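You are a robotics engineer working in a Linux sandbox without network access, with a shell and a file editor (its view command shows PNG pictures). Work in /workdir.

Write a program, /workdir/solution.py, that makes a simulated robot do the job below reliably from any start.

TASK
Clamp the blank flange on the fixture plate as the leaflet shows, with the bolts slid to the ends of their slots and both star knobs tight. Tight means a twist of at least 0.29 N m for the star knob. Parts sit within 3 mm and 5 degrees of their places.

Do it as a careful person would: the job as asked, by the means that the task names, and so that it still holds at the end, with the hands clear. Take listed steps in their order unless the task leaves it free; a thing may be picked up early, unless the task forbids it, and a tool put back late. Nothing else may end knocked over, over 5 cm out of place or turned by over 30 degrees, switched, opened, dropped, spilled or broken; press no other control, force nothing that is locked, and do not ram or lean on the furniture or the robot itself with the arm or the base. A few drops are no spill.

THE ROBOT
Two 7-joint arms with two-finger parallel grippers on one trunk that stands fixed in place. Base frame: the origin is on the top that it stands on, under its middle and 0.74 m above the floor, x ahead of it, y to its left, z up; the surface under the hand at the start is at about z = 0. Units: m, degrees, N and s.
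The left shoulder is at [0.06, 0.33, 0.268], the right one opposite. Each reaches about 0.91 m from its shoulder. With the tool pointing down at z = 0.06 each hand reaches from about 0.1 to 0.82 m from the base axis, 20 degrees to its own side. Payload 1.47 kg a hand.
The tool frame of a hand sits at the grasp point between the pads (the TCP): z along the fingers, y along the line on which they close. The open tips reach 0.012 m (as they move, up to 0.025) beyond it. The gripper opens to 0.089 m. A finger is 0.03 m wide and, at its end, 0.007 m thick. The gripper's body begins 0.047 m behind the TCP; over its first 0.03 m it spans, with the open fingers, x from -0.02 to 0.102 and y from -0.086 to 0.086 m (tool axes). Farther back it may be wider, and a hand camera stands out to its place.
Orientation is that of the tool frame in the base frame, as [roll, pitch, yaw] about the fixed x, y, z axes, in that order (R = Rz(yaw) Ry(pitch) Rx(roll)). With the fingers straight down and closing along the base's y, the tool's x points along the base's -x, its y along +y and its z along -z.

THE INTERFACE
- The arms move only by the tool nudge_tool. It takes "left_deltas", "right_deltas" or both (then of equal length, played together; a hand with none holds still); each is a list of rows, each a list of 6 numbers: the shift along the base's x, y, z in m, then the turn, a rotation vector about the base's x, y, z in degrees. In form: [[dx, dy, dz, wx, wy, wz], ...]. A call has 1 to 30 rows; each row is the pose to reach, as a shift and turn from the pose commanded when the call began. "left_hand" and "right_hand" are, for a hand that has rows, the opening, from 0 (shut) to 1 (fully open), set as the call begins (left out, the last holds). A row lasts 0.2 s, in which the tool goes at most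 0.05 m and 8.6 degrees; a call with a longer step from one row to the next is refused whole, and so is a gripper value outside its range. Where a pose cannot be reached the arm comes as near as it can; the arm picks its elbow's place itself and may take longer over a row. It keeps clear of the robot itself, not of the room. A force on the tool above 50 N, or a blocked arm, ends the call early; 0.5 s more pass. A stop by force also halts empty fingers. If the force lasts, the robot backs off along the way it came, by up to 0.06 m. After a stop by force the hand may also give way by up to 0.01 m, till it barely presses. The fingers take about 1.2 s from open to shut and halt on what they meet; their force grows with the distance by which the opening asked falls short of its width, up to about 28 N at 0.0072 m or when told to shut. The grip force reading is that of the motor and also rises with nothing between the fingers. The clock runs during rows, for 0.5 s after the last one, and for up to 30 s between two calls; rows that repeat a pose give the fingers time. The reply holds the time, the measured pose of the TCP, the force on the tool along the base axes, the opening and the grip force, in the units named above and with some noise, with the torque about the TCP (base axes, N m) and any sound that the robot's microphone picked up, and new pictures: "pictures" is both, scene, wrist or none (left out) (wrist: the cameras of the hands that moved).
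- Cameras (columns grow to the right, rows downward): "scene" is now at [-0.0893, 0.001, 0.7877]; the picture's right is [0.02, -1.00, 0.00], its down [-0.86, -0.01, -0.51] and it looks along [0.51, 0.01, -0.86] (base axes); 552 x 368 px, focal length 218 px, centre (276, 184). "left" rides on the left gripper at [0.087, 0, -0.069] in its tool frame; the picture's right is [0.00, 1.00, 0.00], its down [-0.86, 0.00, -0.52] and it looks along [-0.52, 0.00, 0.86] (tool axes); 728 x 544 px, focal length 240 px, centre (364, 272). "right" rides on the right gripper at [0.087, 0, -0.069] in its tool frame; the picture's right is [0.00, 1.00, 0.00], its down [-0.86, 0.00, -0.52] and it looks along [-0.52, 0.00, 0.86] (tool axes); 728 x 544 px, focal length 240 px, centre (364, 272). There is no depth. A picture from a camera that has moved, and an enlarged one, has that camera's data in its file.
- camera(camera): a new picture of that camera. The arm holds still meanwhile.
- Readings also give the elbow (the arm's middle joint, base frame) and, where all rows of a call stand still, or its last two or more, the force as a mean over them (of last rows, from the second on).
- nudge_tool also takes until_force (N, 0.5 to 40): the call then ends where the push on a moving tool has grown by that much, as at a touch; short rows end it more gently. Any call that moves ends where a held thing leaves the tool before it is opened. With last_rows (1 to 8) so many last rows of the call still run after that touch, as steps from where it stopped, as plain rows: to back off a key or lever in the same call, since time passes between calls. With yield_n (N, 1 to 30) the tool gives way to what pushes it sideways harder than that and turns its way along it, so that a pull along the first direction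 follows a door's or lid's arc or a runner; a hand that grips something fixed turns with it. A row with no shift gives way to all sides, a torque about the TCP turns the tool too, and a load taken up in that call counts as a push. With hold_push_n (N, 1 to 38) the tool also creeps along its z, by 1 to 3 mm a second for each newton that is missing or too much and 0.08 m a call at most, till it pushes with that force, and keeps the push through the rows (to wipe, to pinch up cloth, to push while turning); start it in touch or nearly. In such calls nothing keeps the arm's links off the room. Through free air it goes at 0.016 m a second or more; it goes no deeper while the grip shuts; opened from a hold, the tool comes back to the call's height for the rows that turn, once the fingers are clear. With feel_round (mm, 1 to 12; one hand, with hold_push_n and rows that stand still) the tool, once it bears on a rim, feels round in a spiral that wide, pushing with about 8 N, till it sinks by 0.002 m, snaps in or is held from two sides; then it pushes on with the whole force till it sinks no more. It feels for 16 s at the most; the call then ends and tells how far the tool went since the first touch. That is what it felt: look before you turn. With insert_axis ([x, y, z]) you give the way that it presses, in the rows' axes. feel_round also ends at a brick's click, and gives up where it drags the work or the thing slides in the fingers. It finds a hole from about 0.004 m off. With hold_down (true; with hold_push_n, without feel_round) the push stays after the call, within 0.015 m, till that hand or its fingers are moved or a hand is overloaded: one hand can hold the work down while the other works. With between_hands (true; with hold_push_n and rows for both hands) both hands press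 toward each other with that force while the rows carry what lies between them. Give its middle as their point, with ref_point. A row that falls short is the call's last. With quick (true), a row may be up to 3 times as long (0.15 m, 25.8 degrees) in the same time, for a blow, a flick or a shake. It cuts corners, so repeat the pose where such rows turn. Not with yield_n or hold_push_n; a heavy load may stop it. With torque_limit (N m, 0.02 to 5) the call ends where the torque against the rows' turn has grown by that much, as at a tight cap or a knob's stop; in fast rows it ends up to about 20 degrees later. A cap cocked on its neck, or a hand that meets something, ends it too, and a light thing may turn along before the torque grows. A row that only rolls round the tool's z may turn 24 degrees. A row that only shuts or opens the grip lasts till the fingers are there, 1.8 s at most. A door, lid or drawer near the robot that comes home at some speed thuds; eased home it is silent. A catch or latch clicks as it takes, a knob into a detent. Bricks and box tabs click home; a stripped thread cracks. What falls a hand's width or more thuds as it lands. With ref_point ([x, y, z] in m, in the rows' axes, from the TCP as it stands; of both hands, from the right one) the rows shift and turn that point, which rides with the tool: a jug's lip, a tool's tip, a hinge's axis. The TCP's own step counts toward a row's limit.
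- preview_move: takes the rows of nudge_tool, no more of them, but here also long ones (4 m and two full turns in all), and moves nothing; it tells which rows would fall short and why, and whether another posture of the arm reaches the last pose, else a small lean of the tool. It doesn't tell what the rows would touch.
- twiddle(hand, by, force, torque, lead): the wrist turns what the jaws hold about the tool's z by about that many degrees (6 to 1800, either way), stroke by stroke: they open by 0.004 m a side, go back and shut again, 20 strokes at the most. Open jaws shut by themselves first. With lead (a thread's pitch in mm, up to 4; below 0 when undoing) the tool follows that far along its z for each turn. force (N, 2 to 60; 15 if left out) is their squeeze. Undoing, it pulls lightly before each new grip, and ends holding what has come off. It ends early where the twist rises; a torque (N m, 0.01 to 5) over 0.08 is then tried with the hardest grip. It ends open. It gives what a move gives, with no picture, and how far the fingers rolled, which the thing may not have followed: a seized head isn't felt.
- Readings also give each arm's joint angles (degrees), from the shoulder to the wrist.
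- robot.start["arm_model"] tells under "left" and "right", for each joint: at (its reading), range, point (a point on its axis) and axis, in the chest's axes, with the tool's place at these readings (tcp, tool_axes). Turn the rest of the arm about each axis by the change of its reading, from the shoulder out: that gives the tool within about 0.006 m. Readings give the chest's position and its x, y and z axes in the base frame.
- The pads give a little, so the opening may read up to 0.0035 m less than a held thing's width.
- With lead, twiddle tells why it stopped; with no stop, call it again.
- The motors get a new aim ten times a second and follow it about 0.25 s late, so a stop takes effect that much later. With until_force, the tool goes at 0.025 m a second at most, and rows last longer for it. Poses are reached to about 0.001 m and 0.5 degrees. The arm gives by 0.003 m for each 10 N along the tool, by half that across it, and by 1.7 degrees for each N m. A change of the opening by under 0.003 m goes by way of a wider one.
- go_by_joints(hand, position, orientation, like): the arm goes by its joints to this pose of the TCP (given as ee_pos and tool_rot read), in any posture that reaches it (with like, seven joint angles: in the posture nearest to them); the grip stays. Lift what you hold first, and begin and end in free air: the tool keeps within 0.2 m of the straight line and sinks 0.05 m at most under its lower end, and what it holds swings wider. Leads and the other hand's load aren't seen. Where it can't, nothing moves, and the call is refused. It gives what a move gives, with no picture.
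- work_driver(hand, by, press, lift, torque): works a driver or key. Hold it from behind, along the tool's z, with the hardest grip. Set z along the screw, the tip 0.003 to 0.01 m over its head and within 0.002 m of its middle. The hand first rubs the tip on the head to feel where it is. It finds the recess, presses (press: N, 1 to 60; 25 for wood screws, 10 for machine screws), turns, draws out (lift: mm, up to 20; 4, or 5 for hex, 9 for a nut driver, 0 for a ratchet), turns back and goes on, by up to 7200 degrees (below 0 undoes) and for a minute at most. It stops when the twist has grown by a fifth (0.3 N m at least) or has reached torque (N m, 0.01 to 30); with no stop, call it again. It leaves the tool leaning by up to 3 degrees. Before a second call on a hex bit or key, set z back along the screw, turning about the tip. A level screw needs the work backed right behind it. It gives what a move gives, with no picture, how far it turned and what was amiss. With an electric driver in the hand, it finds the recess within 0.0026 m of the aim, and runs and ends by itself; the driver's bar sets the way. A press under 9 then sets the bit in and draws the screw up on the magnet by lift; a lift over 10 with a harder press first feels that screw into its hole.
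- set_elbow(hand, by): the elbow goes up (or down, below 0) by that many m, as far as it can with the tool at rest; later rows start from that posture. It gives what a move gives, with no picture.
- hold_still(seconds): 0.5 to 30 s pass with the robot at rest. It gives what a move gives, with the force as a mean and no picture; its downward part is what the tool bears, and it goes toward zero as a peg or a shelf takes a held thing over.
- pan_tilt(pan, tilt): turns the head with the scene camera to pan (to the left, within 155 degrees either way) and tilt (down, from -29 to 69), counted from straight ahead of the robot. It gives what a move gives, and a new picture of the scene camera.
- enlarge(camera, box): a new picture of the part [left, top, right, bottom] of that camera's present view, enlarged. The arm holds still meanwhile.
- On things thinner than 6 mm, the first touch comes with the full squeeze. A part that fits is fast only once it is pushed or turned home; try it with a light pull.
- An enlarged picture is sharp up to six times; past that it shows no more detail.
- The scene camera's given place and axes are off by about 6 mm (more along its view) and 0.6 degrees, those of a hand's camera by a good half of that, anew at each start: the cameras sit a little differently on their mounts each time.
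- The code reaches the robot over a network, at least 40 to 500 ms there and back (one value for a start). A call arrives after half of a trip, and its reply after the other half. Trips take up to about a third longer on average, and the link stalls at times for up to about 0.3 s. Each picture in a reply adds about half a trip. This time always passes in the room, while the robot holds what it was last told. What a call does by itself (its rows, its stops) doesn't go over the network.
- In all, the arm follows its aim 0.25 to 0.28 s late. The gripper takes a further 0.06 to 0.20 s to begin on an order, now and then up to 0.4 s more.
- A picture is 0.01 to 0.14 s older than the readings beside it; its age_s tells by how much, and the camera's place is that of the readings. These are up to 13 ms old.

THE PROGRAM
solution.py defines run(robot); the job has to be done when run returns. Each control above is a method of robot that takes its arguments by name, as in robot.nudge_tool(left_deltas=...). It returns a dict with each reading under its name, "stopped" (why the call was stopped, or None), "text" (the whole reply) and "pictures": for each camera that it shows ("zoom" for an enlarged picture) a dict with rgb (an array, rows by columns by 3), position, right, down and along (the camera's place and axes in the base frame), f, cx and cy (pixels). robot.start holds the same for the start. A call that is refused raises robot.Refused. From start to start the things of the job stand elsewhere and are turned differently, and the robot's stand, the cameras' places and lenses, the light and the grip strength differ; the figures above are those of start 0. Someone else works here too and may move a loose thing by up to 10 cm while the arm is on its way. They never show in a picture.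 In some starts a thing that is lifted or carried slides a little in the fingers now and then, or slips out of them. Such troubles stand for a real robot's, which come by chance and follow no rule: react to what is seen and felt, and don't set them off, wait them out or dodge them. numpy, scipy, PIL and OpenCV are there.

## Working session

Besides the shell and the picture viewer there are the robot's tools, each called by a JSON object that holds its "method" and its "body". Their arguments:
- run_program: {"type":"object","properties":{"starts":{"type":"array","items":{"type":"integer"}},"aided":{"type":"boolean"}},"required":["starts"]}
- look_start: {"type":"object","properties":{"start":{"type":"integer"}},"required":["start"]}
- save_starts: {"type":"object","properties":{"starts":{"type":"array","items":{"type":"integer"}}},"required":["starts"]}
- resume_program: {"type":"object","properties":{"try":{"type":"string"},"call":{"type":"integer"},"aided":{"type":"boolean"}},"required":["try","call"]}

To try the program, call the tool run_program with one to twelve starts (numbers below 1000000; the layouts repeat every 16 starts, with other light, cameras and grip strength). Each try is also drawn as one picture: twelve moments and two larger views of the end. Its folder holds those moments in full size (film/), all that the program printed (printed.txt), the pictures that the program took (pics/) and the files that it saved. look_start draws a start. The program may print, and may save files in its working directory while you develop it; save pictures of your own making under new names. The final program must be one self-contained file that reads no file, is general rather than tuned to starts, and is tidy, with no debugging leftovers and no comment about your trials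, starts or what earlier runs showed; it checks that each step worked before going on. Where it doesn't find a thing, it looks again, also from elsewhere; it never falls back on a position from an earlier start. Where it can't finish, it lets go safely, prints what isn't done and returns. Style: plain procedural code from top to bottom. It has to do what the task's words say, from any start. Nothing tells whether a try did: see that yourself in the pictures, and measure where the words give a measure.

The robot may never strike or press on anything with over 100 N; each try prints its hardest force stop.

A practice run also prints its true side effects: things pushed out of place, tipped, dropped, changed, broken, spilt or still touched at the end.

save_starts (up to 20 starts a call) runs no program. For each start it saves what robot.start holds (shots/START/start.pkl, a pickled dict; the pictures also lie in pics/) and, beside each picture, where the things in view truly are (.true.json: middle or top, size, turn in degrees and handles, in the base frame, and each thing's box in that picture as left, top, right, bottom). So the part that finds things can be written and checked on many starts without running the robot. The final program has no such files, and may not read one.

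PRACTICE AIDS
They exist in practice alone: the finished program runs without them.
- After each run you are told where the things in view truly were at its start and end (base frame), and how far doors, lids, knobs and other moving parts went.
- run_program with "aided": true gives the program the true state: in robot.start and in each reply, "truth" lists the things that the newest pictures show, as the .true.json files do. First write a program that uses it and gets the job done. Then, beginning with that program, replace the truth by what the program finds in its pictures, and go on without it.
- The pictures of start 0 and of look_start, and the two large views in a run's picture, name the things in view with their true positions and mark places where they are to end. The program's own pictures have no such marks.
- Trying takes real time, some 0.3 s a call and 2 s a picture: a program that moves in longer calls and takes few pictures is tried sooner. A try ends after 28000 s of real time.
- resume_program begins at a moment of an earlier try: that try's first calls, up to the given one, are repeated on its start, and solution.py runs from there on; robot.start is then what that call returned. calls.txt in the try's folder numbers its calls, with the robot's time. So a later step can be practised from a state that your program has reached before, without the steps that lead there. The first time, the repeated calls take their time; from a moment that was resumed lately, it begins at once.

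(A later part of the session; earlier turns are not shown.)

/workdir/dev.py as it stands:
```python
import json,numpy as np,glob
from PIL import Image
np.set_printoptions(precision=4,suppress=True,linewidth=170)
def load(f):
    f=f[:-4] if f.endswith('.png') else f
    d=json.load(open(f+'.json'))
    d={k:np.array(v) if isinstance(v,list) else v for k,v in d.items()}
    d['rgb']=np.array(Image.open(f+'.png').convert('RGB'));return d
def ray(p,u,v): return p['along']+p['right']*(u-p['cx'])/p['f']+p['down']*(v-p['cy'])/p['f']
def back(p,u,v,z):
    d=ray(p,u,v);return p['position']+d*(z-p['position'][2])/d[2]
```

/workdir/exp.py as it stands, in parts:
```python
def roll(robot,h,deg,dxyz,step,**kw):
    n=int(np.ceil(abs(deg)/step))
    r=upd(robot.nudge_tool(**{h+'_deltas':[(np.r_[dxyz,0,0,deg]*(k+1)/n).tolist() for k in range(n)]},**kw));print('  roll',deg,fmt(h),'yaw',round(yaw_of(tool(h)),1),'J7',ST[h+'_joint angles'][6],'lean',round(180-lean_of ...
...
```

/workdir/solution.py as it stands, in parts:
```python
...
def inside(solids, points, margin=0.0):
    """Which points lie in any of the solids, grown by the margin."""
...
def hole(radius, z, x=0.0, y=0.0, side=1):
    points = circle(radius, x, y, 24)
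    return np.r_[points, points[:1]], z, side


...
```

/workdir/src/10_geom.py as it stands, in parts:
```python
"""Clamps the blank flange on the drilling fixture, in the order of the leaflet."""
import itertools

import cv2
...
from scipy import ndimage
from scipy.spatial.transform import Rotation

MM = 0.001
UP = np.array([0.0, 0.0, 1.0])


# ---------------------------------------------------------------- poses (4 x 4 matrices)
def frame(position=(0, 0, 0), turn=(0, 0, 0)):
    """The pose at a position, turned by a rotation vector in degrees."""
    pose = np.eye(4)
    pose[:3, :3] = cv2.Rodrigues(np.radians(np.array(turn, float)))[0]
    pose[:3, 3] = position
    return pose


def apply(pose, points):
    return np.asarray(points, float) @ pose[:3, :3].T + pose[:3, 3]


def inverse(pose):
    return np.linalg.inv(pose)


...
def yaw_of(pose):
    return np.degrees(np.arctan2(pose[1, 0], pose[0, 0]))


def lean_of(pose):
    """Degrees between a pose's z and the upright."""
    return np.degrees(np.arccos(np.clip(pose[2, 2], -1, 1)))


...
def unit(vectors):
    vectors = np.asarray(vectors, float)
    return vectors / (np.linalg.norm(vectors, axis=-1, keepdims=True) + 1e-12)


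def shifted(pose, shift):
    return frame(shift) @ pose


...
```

```bash
cd /workdir && mkdir -p old && cp -r src old/src0 && cat > src/20_model.py <<'EOF'


# ---------------------------------------------------------------- shapes (given in mm, kept in m)

def circle(radius, x=0.0, y=0.0, corners=32):
    angles = (np.arange(corners) + 0.5) * 2 * np.pi / corners
    return np.c_[x + radius * np.cos(angles), y + radius * np.sin(angles)]


def star(outer, inner):
    angles = np.arange(60) * 2 * np.pi / 60
    radii = inner + (outer - inner) * (1 + np.cos(6 * angles)) / 2
    return np.c_[radii * np.cos(angles), radii * np.sin(angles)]


def solid(outline, z0, z1, colour=STEEL, taper=1.0):
    """An anticlockwise outline drawn up from z0 to z1, where it is scaled by taper."""
    outline = np.array(outline, float)
    lower = np.c_[outline, np.full(len(outline), z0)] * MM
    upper = np.c_[outline.mean(0) + (outline - outline.mean(0)) * taper, np.full(len(outline), z1)] * MM
    return dict(lower=lower, upper=upper, colour=colour)


def block(xs, ys, zs, colour=STEEL):
    (x0, x1), (y0, y1) = sorted(xs), sorted(ys)
    return solid([[x0, y0], [x1, y0], [x1, y1], [x0, y1]], *sorted(zs), colour)


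def turned(profile, colour=STEEL, x=0.0, y=0.0):
    """A round body from its (radius, height) profile."""
    return [solid(circle(r0, x, y), z0, z1, colour, r1 / r0)
            for (r0, z0), (r1, z1) in zip(profile, profile[1:]) if z1 > z0]


def hull(solids):
    """The bounding planes and the corners of some solids, for sight lines and clearances."""
    corners = [np.r_[body['lower'], body['upper']] for body in solids]
    planes = [np.unique(ConvexHull(points).equations.round(6), axis=0) for points in corners]
    return dict(planes=np.concatenate(planes), first=np.cumsum([0] + [len(p) for p in planes[:-1]]),
                corners=np.concatenate(corners))


def gaps(body, points):
    """How far each point lies outside a hull; negative inside."""
    heights = body['planes'][:, :3] @ points.T + body['planes'][:, 3:]
    return np.maximum.reduceat(heights, body['first']).min(0)


def crossed(body, points, eye):
    """For each solid of a hull and each point, whether the solid lies between the point and the eye."""
    heights = body['planes'][:, :3] @ points.T + body['planes'][:, 3:] + 0.1 * MM
    slopes = body['planes'][:, :3] @ (eye - points).T + 1e-12
    enter = np.maximum.reduceat(np.where(slopes < 0, -heights / slopes, 0), body['first'])
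    leave = np.minimum.reduceat(np.where(slopes > 0, -heights / slopes, 1), body['first'])
    return enter < leave


def spread(a, b, step):
    """Points at even distances of about step along the line from a to b."""
    count = max(1, round(np.linalg.norm(b - a) / step))
    return a + (b - a) * ((np.arange(count) + 0.5) / count)[:, None]


def shape(solids, holes=(), step=2.0):
    """A model: its hull, points along its edges and points on its faces.

    A hole is (radius, x, y, height of its mouth, 1 if that looks up, else -1)."""
    step *= MM
    edges, skin = [], []

    def add_edge(a, b, normal_a, normal_b, crease, owner):
        points = spread(a, b, step)
        edges.extend(np.r_[point, (b - a) / len(points), normal_a, normal_b, crease, owner] for point in points)

    for owner, body in enumerate(solids):
        lower, upper = body['lower'], body['upper']
        normals = unit(np.cross(np.roll(lower, -1, 0) - lower, upper - lower))
        walked = 0.0
        for i, normal in enumerate(normals):
            j = (i + 1) % len(lower)
            add_edge(lower[i], lower[j], normal, -UP, True, owner)
            add_edge(upper[i], upper[j], normal, UP, True, owner)
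            add_edge(lower[j], upper[j], normal, normals[j], normal @ normals[j] < 0.5, owner)
            length = np.linalg.norm(lower[j] - lower[i])
            for share in np.arange(-walked % (2 * step), length, 2 * step) / length:
                ends = [ring[i] + (ring[j] - ring[i]) * share for ring in (lower, upper)]
                skin.extend(np.r_[point, normal, body['colour'], owner] for point in spread(*ends, 2 * step))
            walked += length
        for ring, normal in ((lower, -UP), (upper, UP)):
            lines = [spread(ring[:, k].min(keepdims=True), ring[:, k].max(keepdims=True), 2 * step)[:, 0] for k in range(3)]
            for x, y, z in itertools.product(*lines):
                within = cv2.pointPolygonTest(ring[:, :2].astype(np.float32), (x, y), False) > 0
                if within and all(np.hypot(x / MM - hole[1], y / MM - hole[2]) > hole[0] for hole in holes):
                    skin.append(np.r_[x, y, z, normal, body['colour'], owner])
    for radius, x, y, z, side in holes:
        ring = np.c_[circle(radius, x, y, 24), np.full(24, z + 0.2 * side)] * MM
        for a, b in zip(ring, np.roll(ring, -1, 0)):
            add_edge(a, b, side * UP, side * UP, True, -1)
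    model, edges, skin = hull(solids), np.array(edges), np.array(skin)
    middle = (model['corners'].min(0) + model['corners'].max(0)) / 2
    return dict(model, edges=edges, skin=skin, middle=middle, radius=np.linalg.norm(model['corners'] - middle, axis=1).max())


def through(radius, x, height):
    """Both mouths of a hole that runs through a part."""
    return [(radius, x, 0, height, 1), (radius, x, 0, 0, -1)]


def plate_shape():
    solids = [block((-85, 74), (-74.3, 74.3), (0, 34))]
    holes = [(10.4, 0, 0, 33.6, 1)]
    for side in (1, -1):
        solids += [block((-85, 74), (99.7 * side, 155 * side), (0, 34)),
                   block((-85, 12), (74.3 * side, 99.7 * side), (0, 12)),
                   block((12, 74), (74.3 * side, 99.7 * side), (0, 34)),
                   block((-50, 12), (74.3 * side, 80.5 * side), (22, 34)),
                   block((-50, 12), (93.5 * side, 99.7 * side), (22, 34)),
                   block((-12, 12), (155 * side, 179 * side), (0, 6))]
        solids += turned([(7.8, 34), (7.8, 43.4)], x=55 * side) + turned([(7.8, 34), (7.8, 43.4)], y=55 * side)
        holes.append((6.0, 0, 128 * side, 33.8, 1))
    return shape(solids, holes, 4)


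MODELS = {
    'plate': plate_shape(),
    'leaflet': shape([block((0, 1), (-210, 210), (0, 297))], step=8),
    'holder': shape([block((-28, 28), (-80, 80), (0, 22), BLUE)], step=3),
    'bolt': shape([block((-11.8, 11.8), (-11.8, 11.8), (0, 7.7), DARK)] + turned([(5.8, 7.7), (5.8, 58)], DARK)
                  + turned([(5.85, 58), (5.85, 76.5), (5, 78)])),
    'post': shape(turned([(5.8, 0), (5.8, 12), (11.7, 12), (11.7, 32), (4, 32), (4, 38.5), (2.2, 40)])),
    'plug': shape(turned([(9.6, 0), (9.6, 14), (14.8, 14), (14.8, 43.8), (12.9, 46)], GOLD)),
    'flange': shape(turned([(65, 0), (65, 10), (24, 10), (24, 32)]), through(15.2, 0, 32), 3),
    'strap': shape([solid([[-44.5, -14], [28.5, -14], [44.5, -8], [44.5, 8], [28.5, 14], [-44.5, 14]], 0, 14, DARK)],
                   through(7.7, 8.5, 14) + through(4.7, -32.3, 14)),
    'washer': shape(turned([(13.7, 0), (13.7, 8)]), through(7.4, 0, 8)),
    'knob': shape(turned([(11.8, 0), (11.8, 17)]) + [solid(star(24.9, 18.8), 17, 29.5, RED)]),
}


def tip_reach(opening):
    """How far the finger tips stand beyond the TCP."""
    return np.interp(opening, [0, 0.027, 0.044, 0.0525, 0.071, 0.089], [0.025, 0.0252, 0.024, 0.0226, 0.0187, 0.012])


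@functools.cache
def gripper_shape(opening_mm):
    """The gripper with its camera, in the tool frame."""
    half, tip = opening_mm / 2, tip_reach(opening_mm * MM) / MM
    solids = [block((-25, 25), (-50, 50), (-47, -80)), block((-38, 38), (-50, 50), (-80, -150)),
              block((-45, 45), (-45, 45), (-150, -230)), block((-58, -30), (-18, 18), (-80, -118)),
              block((78, 118), (-22, 22), (-60, -97)), block((30, 78), (-15, 15), (-78, -97))]
    for side in (1, -1):
        solids += [block((-15, 15), (side * half, side * (half + 7)), (tip, tip - 50)),
                   block((-12, 12), (side * half, side * (half + 13)), (tip - 9, tip - 50)),
                   block((-14, 14), (side * (half + 2), side * (half + 24)), (tip - 38, tip - 62)),
                   block((-14, 14), (side * half / 2, side * (half + 46)), (tip - 60, tip - 105))]
    return hull(solids)
EOF
python3 - <<'EOF'
import re
s=open('/workdir/src/10_geom.py').read()
s=s.replace("import itertools\n","import functools\nimport itertools\n").replace("from scipy.spatial.transform","from scipy.spatial import ConvexHull\nfrom scipy.spatial.transform")
s=s.replace("UP = np.array([0.0, 0.0, 1.0])\n","UP = np.array([0.0, 0.0, 1.0])\nSTEEL, DARK, RED, GOLD, BLUE = range(5)\n")
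open('/workdir/src/10_geom.py','w').write(s)
EOF
cat > src/30_vision.py <<'EOF'


# ---------------------------------------------------------------- pictures

MOUNT = frame((0.087, 0, -0.069), (0, -31.16, 0)) @ frame(turn=(0, 0, 90))


def view_of(picture, pose, screens=()):
    """A picture made ready for measuring; screens are the (hull, pose) that may hide things in it."""
    image = cv2.GaussianBlur(np.sqrt(picture['rgb'].astype(np.float32)), (0, 0), 0.7)
    return dict(image=image, pose=pose, f=picture['f'], centre=np.array([picture['cx'], picture['cy']]) - 0.5,
                screens=list(screens), fields={})


def project(view, points):
    local = (points - view['pose'][:3, 3]) @ view['pose'][:3, :3]
    return local[..., :2] / np.maximum(local[..., 2:], MM) * view['f'] + view['centre']


def in_picture(view, pixels, border=3):
    return ((pixels > border) & (pixels < np.array(view['image'].shape[1::-1]) - 1 - border)).all(-1)


def pixels_per_metre(view, point):
    return view['f'] / max(0.03, (point - view['pose'][:3, 3]) @ view['pose'][:3, 2])


def sample(image, pixels):
    pixels = pixels.astype(np.float32)
    return cv2.remap(image, pixels[..., 0], pixels[..., 1], cv2.INTER_LINEAR, borderMode=cv2.BORDER_REPLICATE)


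def unhidden(model, pose, view, rows):
    """Those rows of a model's edges or skin that neither the model itself nor a screen hides."""
    eye, points = view['pose'][:3, 3], apply(pose, rows[:, :3])
    hidden = crossed(model, rows[:, :3], apply(inverse(pose), eye))
    hidden = (hidden & (np.arange(len(hidden))[:, None] != rows[:, -1])).any(0)
    for body, place in view['screens']:
        back = inverse(place)
        hidden |= crossed(body, apply(back, points), apply(back, eye)).any(0)
    return rows[~hidden & in_picture(view, project(view, points))]


def facing_edges(model, pose, view):
    """The outlines and creases of a model that are turned toward the camera."""
    edges = model['edges']
    rays = apply(inverse(pose), view['pose'][:3, 3]) - edges[:, :3]
    front_a, front_b = (rays * edges[:, 6:9]).sum(1) > 0, (rays * edges[:, 9:12]).sum(1) > 0
    return edges[(front_a != front_b) | (front_a & (edges[:, 12] > 0))]


def drawn_edges(edges, pose, view):
    """The pixel, the direction and the length in pixels of each piece of edge."""
    pixels = project(view, apply(pose, edges[:, :3]))
    runs = project(view, apply(pose, edges[:, :3] + edges[:, 3:6])) - pixels
    return pixels, unit(runs), np.linalg.norm(runs, axis=1)


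def edge_field(view, blur):
    """Where the picture has edges and how they run, spread over about blur pixels."""
    level = max(0, round(2 * np.log2(blur)))
    if level not in view['fields']:
        blur = 2 ** (level / 2)
        image = cv2.GaussianBlur(view['image'], (0, 0), blur / 3)
        dx, dy = (cv2.Sobel(image, -1, *order, scale=1 / 8) for order in ((1, 0), (0, 1)))
        along, across = (dx * dx - dy * dy).sum(2), 2 * (dx * dy).sum(2)
        power = np.hypot(along, across) + 1e-9
        width = np.hypot(1.2, blur / 3)
        ridge = (power / cv2.dilate(power, np.ones((2 * round(width) + 1,) * 2))) ** 2
        weight = ridge / (power + (0.25 / width) ** 2) * np.hypot(1, 2 * blur / width)
        view['fields'][level] = cv2.GaussianBlur(np.dstack([along * weight, across * weight]), (0, 0), blur)
    return view['fields'][level]


def edge_scores(model, pose, view, shifts, tolerance):
    """The share of a model's edges that the picture shows, for each shift of the model."""
    edges = unhidden(model, pose, view, facing_edges(model, pose, view))
    if len(edges) < 10:
        return np.zeros(len(shifts))
    edges = edges[::1 + len(edges) // 250]
    _, runs, lengths = drawn_edges(edges, pose, view)
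    field = edge_field(view, tolerance * pixels_per_metre(view, apply(pose, model['middle'])))
    found = sample(field, project(view, apply(pose, edges[:, :3]) + shifts[:, None]))
    agreement = found[..., 0] * (runs[:, 1] ** 2 - runs[:, 0] ** 2) - found[..., 1] * 2 * runs[:, 0] * runs[:, 1]
    return np.minimum(agreement, 1) @ lengths / lengths.sum()


def level_shifts(reach_x, reach_y, step):
    xs, ys = (np.arange(-round(reach / step), round(reach / step) + 1) * step for reach in (reach_x, reach_y))
    return np.array([(x, y, 0) for x in xs for y in ys])


def best_match(model, poses, views, shifts, tolerance):
    """Of some poses, each under all shifts, the one whose edges the pictures show best; and its score."""
    scores = np.array([np.mean([edge_scores(model, pose, view, shifts, tolerance) for view in views], 0) for pose in poses])
    i, j = np.unravel_index(scores.argmax(), scores.shape)
    return shifted(poses[i], shifts[j]), scores[i, j]


def nearest_edges(model, pose, view, reach):
    """A model's visible edge points, with the picture's edge next to each: points, pixels, normals, weights."""
    edges = unhidden(model, pose, view, facing_edges(model, pose, view))
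    if not len(edges):
        return np.zeros((0, 3)), np.zeros((0, 2)), np.zeros((0, 2)), np.zeros(0)
    pixels, runs, lengths = drawn_edges(edges, pose, view)
    normals = np.c_[-runs[:, 1], runs[:, 0]]
    reach = max(1.5, reach * pixels_per_metre(view, apply(pose, model['middle'])))
    offsets = np.arange(-round(2 * reach) - 2, round(2 * reach) + 3) / 2
    lines = pixels[:, None] + normals[:, None] * offsets[:, None]
    profiles = np.mean([sample(view['image'], lines + runs[:, None] * aside) for aside in (-1.5, 0, 1.5)], 0)
    slopes = np.linalg.norm(profiles[:, 2:] - profiles[:, :-2], axis=2)
    before, middle, after, offsets = slopes[:, :-2], slopes[:, 1:-1], slopes[:, 2:], offsets[2:-2]
    peaks = (middle >= after) & (middle > before) & (middle > 0.15)
    best = np.arange(len(edges)), (peaks * np.sqrt(middle) * np.exp(-(offsets / reach) ** 2)).argmax(1)
    fine = (before[best] - after[best]) / (4 * (before[best] - 2 * middle[best] + after[best]) - 1e-9)
    found = pixels + normals * (offsets[best[1]] + fine.clip(-0.5, 0.5))[:, None]
    return edges[:, :3], found, normals, peaks[best] * lengths / lengths.mean()


def solve(misses, weights, scales, values, spreads):
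    """Robust least squares: the values with the smallest misses, each expected within its spread of zero."""
    first = misses(values)
    slopes = np.transpose([(misses(values + step) - first) / step.sum() for step in np.diag(spreads) * 0.001])
    change = np.zeros(len(values))
    for _ in range(8):
        trust = weights / (scales ** 2 + (first + slopes @ change) ** 2) / 20
        change = -np.linalg.solve(slopes.T @ (slopes * trust[:, None]) + np.diag(spreads ** -2.0),
                                  slopes.T @ (trust * first) + values / spreads ** 2)
    return values + change


def fit(model, pose, views, spreads, axes=np.eye(3), reaches=(3, 2, 1.2, 0.8)):
    """Moves a model until its edges lie on those of the pictures.

    The spreads tell how far it may shift along the axes (mm) and turn about them (degrees)."""
    pivot = frame(apply(pose, model['middle']))
    pivot[:3, :3] = axes

    def moved(values):
        return pivot @ frame(values[:3] * MM, values[3:]) @ inverse(pivot) @ pose

    def misses(values):
        return np.concatenate([((project(view, apply(moved(values), points)) - pixels) * normals).sum(1)
                               for view, (points, pixels, normals, _) in zip(views, found)])

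    values = np.zeros(6)
    for reach in reaches:
        found = [nearest_edges(model, moved(values), view, reach * MM) for view in views]
        scales = np.concatenate([np.full(len(edges[0]), max(0.4, reach * MM / 4 * pixels_per_metre(view, pivot[:3, 3])))
                                 for view, edges in zip(views, found)])
        values = solve(misses, np.concatenate([edges[3] for edges in found]), scales, values, np.maximum(spreads, 1e-3))
    return moved(values)
EOF
cat > core.py <<'EOF'
import glob,json,pickle,time,sys
from PIL import Image
for _f in sorted(glob.glob('/workdir/src/*.py')): exec(compile(open(_f).read(),_f,'exec'))
np.set_printoptions(precision=4,suppress=True,linewidth=170)
def picpose(p):
    T=frame(p['position']);U,_,V=np.linalg.svd(np.c_[p['right'],p['down'],p['along']]);T[:3,:3]=U@V;return T
def rgb_of(v): return np.clip(v['image']**2,0,255).astype(np.uint8)
def overlay(v,items,scale=1,im=None):
    im=cv2.resize(rgb_of(v),None,fx=scale,fy=scale,interpolation=cv2.INTER_CUBIC) if im is None else im
    for m,pose,*c in items:
        e=unhidden(m,pose,v,facing_edges(m,pose,v))
        for u in (project(v,apply(pose,e[:,:3]))+0.5)*scale-0.5: cv2.circle(im,(int(round(u[0])),int(round(u[1]))),1 if scale*v['f']>600 else 0,c[0] if c else (0,255,0),-1)
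    return im
def wire(v,body,pose,im,scale=1,col=(255,255,0)):
    C=body['corners'].reshape(-1,8,3)
    for c in C:
        for a,b in [(i,(i+1)%4) for i in range(4)]+[(4+i,4+(i+1)%4) for i in range(4)]+[(i,i+4) for i in range(4)]:
            P=apply(pose,np.linspace(c[a],c[b],20));P=P[apply(inverse(v['pose']),P)[:,2]>0.01]
            if len(P)>1: cv2.polylines(im,[(project(v,P)*scale).clip(-5000,5000).astype(np.int32)],False,col,1)
    return im
def sheet(ims,cols,name='/workdir/pics/m.png',w=None):
    if w: ims=[cv2.resize(i,(w,int(w*ims[0].shape[0]/ims[0].shape[1])),interpolation=cv2.INTER_AREA) for i in ims]
    ims=list(ims)+[np.zeros_like(ims[0])]*(-len(ims)%cols)
    Image.fromarray(np.concatenate([np.concatenate(ims[i:i+cols],1) for i in range(0,len(ims),cols)])).save(name)
EOF
cat > t2.py <<'EOF'
from core import *
print(MOUNT)
x=np.load('cal0tool.npy');print(x)
ims=[]
for run,idx in (('008',[1,3,11]),('009',[8,13,20]),('012',[1,3,5])):
    L=pickle.load(open(f'runs/{run}_start0/log.pkl','rb'))
    for i in idx:
        t,h,p,T=L[i];k=6*(h=='left');v=view_of(p,T@MOUNT@frame(x[k:k+3]*MM,x[k+3:k+6]))
        w={'bolt':12,'post':24,'plug':29,'flange':48,'strap':28,'washer':28,'knob':45}[t.split('_')[0]]
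        if t=='knob_tw':w=67
        print(t,h);ims.append(wire(v,gripper_shape(w),T,rgb_of(v)))
sheet(ims,3,w=640)
EOF
python3 t2.py
```

```text
[[ 0.     -0.8557 -0.5174  0.087 ]
 [ 1.      0.      0.      0.    ]
 [ 0.     -0.5174  0.8557 -0.069 ]
 [ 0.      0.      0.      1.    ]]
[ -0.296   -2.2656   2.5122  -0.2395   0.0556   0.415   -0.9438  -0.4363  -6.8263   0.3198   0.4579  -0.0399   0.3402   0.0701   0.0589  -0.      -0.      34.0496
  74.3003  85.1986 155.2196  87.1701   6.5047  12.7248  11.9068   5.8902 128.0878  10.2194   7.6575  43.0813  55.0919  -0.6337  -0.9625]
bolt_hand right
bolt_in right
post_hand left
flange_before left
strap_hand right
washer_before right
knob_hand right
knob_hand right
knob_tw right
```

View /workdir/pics/m.png

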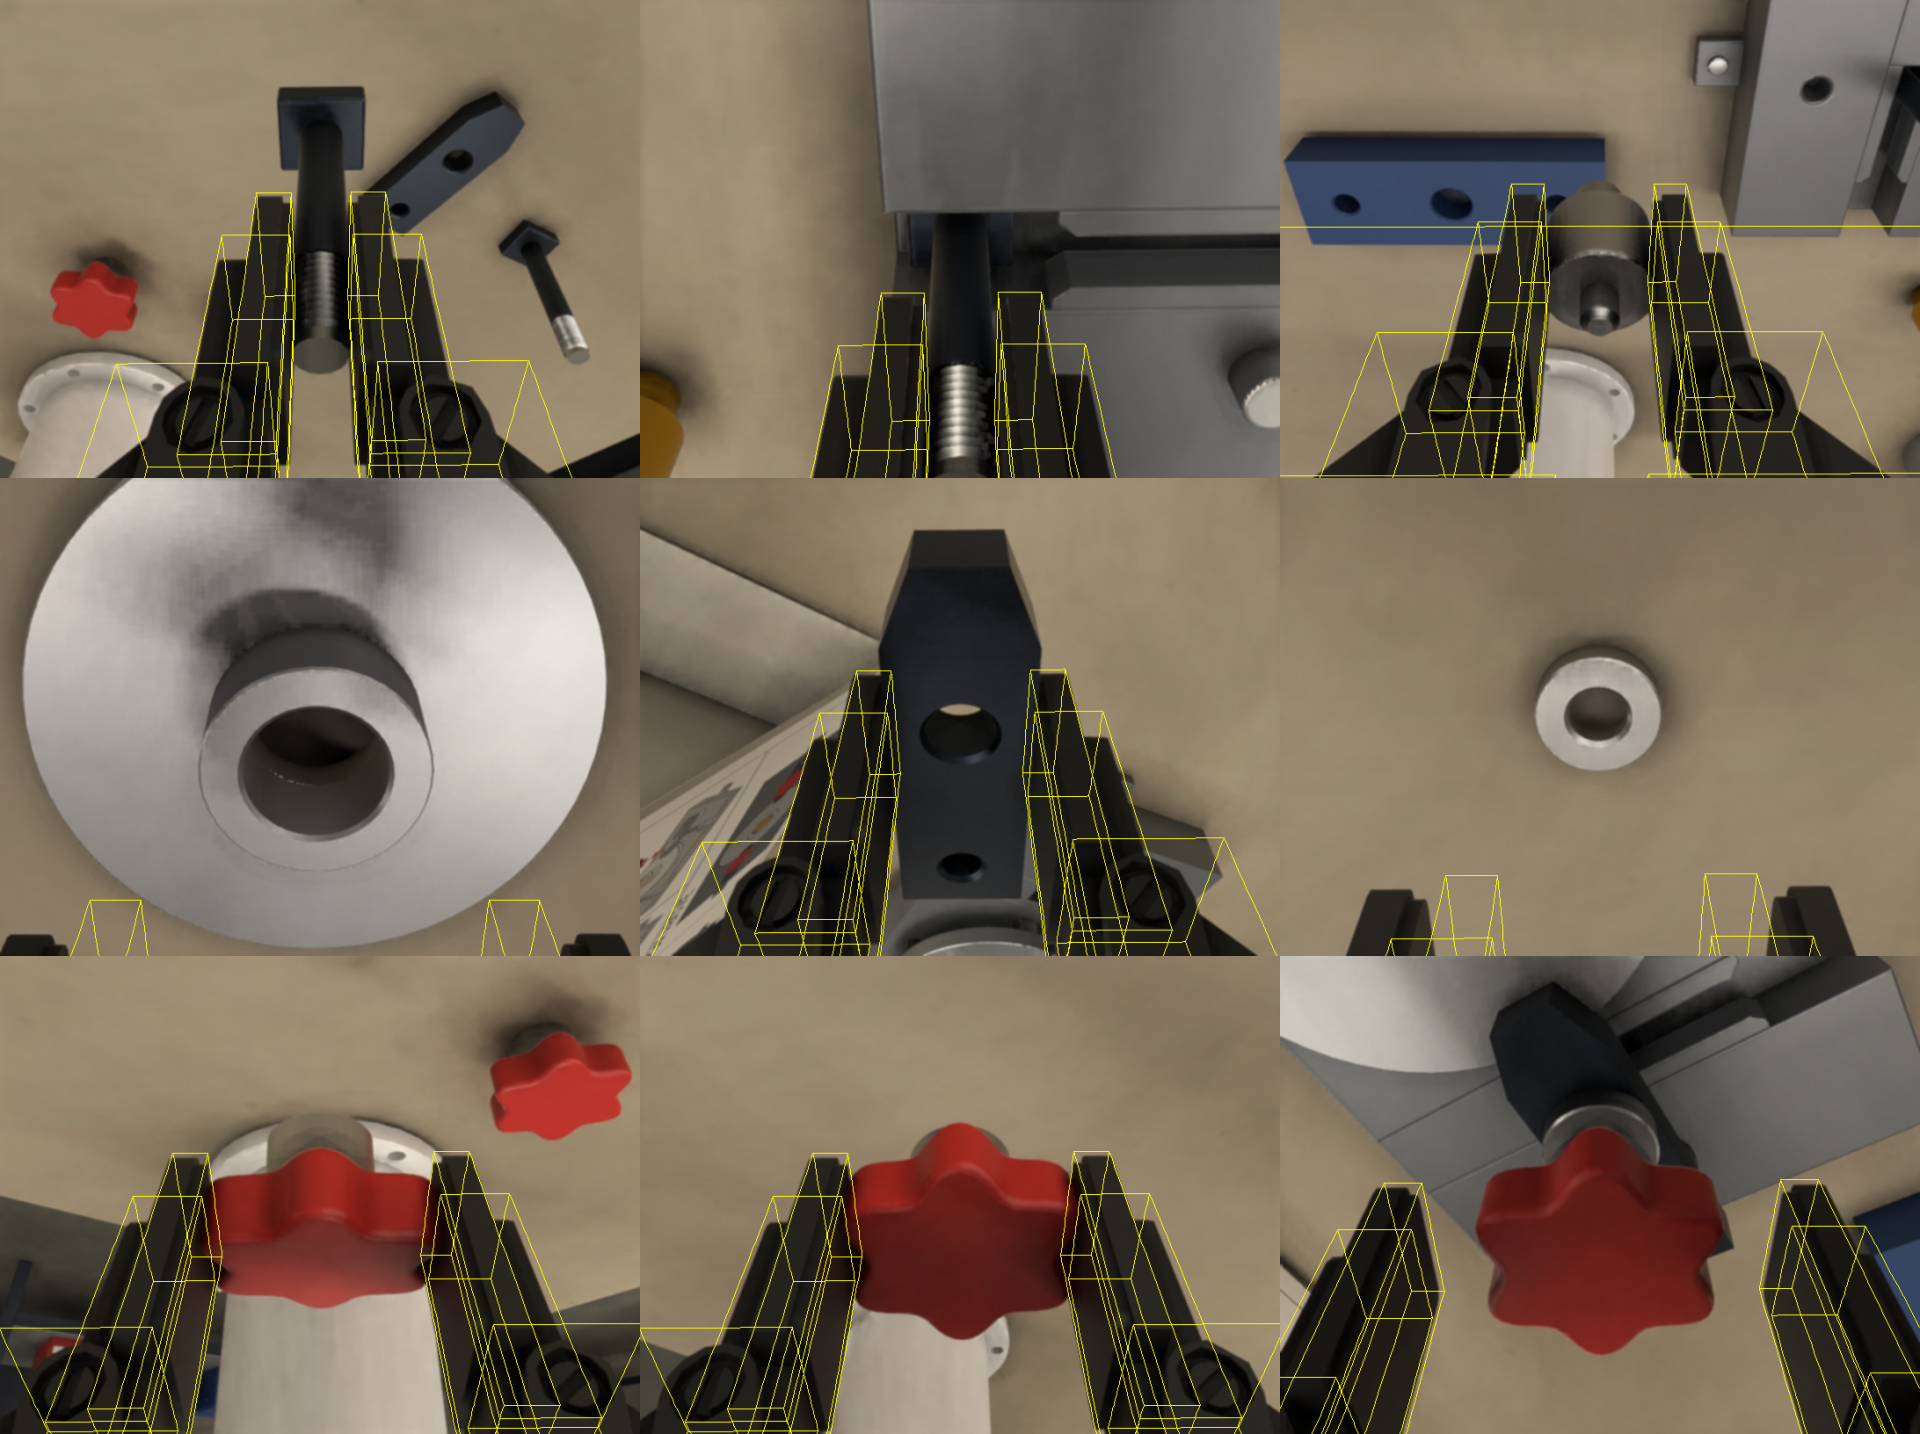

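```bash
cd /workdir && cat > t2.py <<'EOF'
from core import *
from dev import load,back
x=np.load('cal0tool.npy')
L=pickle.load(open(f'runs/006_start0/log.pkl','rb'))
V=[]
for t,h,p,T in L:
    k=6*(h=='left');V.append((t,view_of(p,T@MOUNT@frame(x[k:k+3]*MM,x[k+3:k+6]))))
print([(i,t,round(v['f'])) for i,(t,v) in enumerate(V)])
p=load('runs/002_start0/pics/001_scene.png');vs=view_of(p,picpose(p))
t0=time.time()
P,s=best_match(MODELS['plate'],[frame((0.35,0,0),(0,0,a)) for a in range(-20,21,5)],[vs],level_shifts(0.15,0.4,0.008),0.008);print(P[:3,3],yaw_of(P),s,time.time()-t0)
P=fit(MODELS['plate'],P,[vs],[10,10,0,0,0,5],reaches=(10,6,4));print(P[:3,3],yaw_of(P))
F=frame((0.607,0.069,0),(0,0,-5))@frame((-0.0965,0,0),(0,27,0))
wide=[v for t,v in V if v['f']<250]
F2=fit(MODELS['leaflet'],F,[vs],[10,10,3,1,5,3],reaches=(15,10,6,4));print(inverse(frame((0.607,0.069,0),(0,0,-5)))@F2,lean_of(F2))
ims=[overlay(vs,[(MODELS['plate'],P),(MODELS['leaflet'],F),(MODELS['leaflet'],F2,(255,0,0))],2)[:544,200:928]]
mast=shape(turned([(45,0),(45,50),(25,50),(25,400)]));base=shape(turned([(63,0),(63,8),(45,8),(45,260)]))
for v in wide[:8]: ims.append(overlay(v,[(MODELS['plate'],frame((0.3402,0.0701,0))),(MODELS['leaflet'],F),(mast,frame((0.0,0,0))),(base,frame((0.06,0.33,0))),(base,frame((0.06,-0.33,0)))]))
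sheet(ims,3,w=660)
EOF
python3 t2.py
```

```text
[(0, 'plate', 240), (1, 'plate', 813), (2, 'plate', 240), (3, 'plate', 811), (4, 'plate', 240), (5, 'plate', 812), (6, 'plate', 240), (7, 'plate', 813), (8, 'plate', 240), (9, 'plate', 812), (10, 'plate', 240), (11, 'plate', 812), (12, 'plate', 240), (13, 'plate', 811), (14, 'plate', 240), (15, 'plate', 813), (16, 'plate', 240), (17, 'plate', 813), (18, 'plate', 240), (19, 'plate', 812), (20, 'bolt', 1336), (21, 'bolt', 1433), (22, 'bolt', 1432), (23, 'strap', 1332), (24, 'strap', 1433), (25, 'strap', 1433), (26, 'washer', 1333), (27, 'washer', 1433), (28, 'washer', 1432), (29, 'knob', 1335), (30, 'knob', 1433), (31, 'knob', 1433), (32, 'plug', 1334), (33, 'plug', 1432), (34, 'plug', 1432), (35, 'mast', 240), (36, 'plate', 240), (37, 'plate', 240), (38, 'plate', 240), (39, 'plate', 240), (40, 'plate', 240), (41, 'plate', 240), (42, 'plate', 240), (43, 'plate', 240), (44, 'plate', 240), (45, 'plate', 240), (46, 'post', 1335), (47, 'post', 1432), (48, 'post', 1432), (49, 'flange', 800), (50, 'flange', 948), (51, 'flange', 1020), (52, 'mast', 240)]
[0.334 0.064 0.   ] 0.0 0.37829460789120944 1.136683702468872
[ 0.3385  0.0636 -0.    ] -0.36998146039371416
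[[ 0.8707 -0.0188  0.4915 -0.095 ]
 [ 0.013   0.9998  0.0152 -0.0083]
 [-0.4917 -0.0069  0.8707  0.0053]
 [ 0.      0.      0.      1.    ]] 29.454850742522193
```

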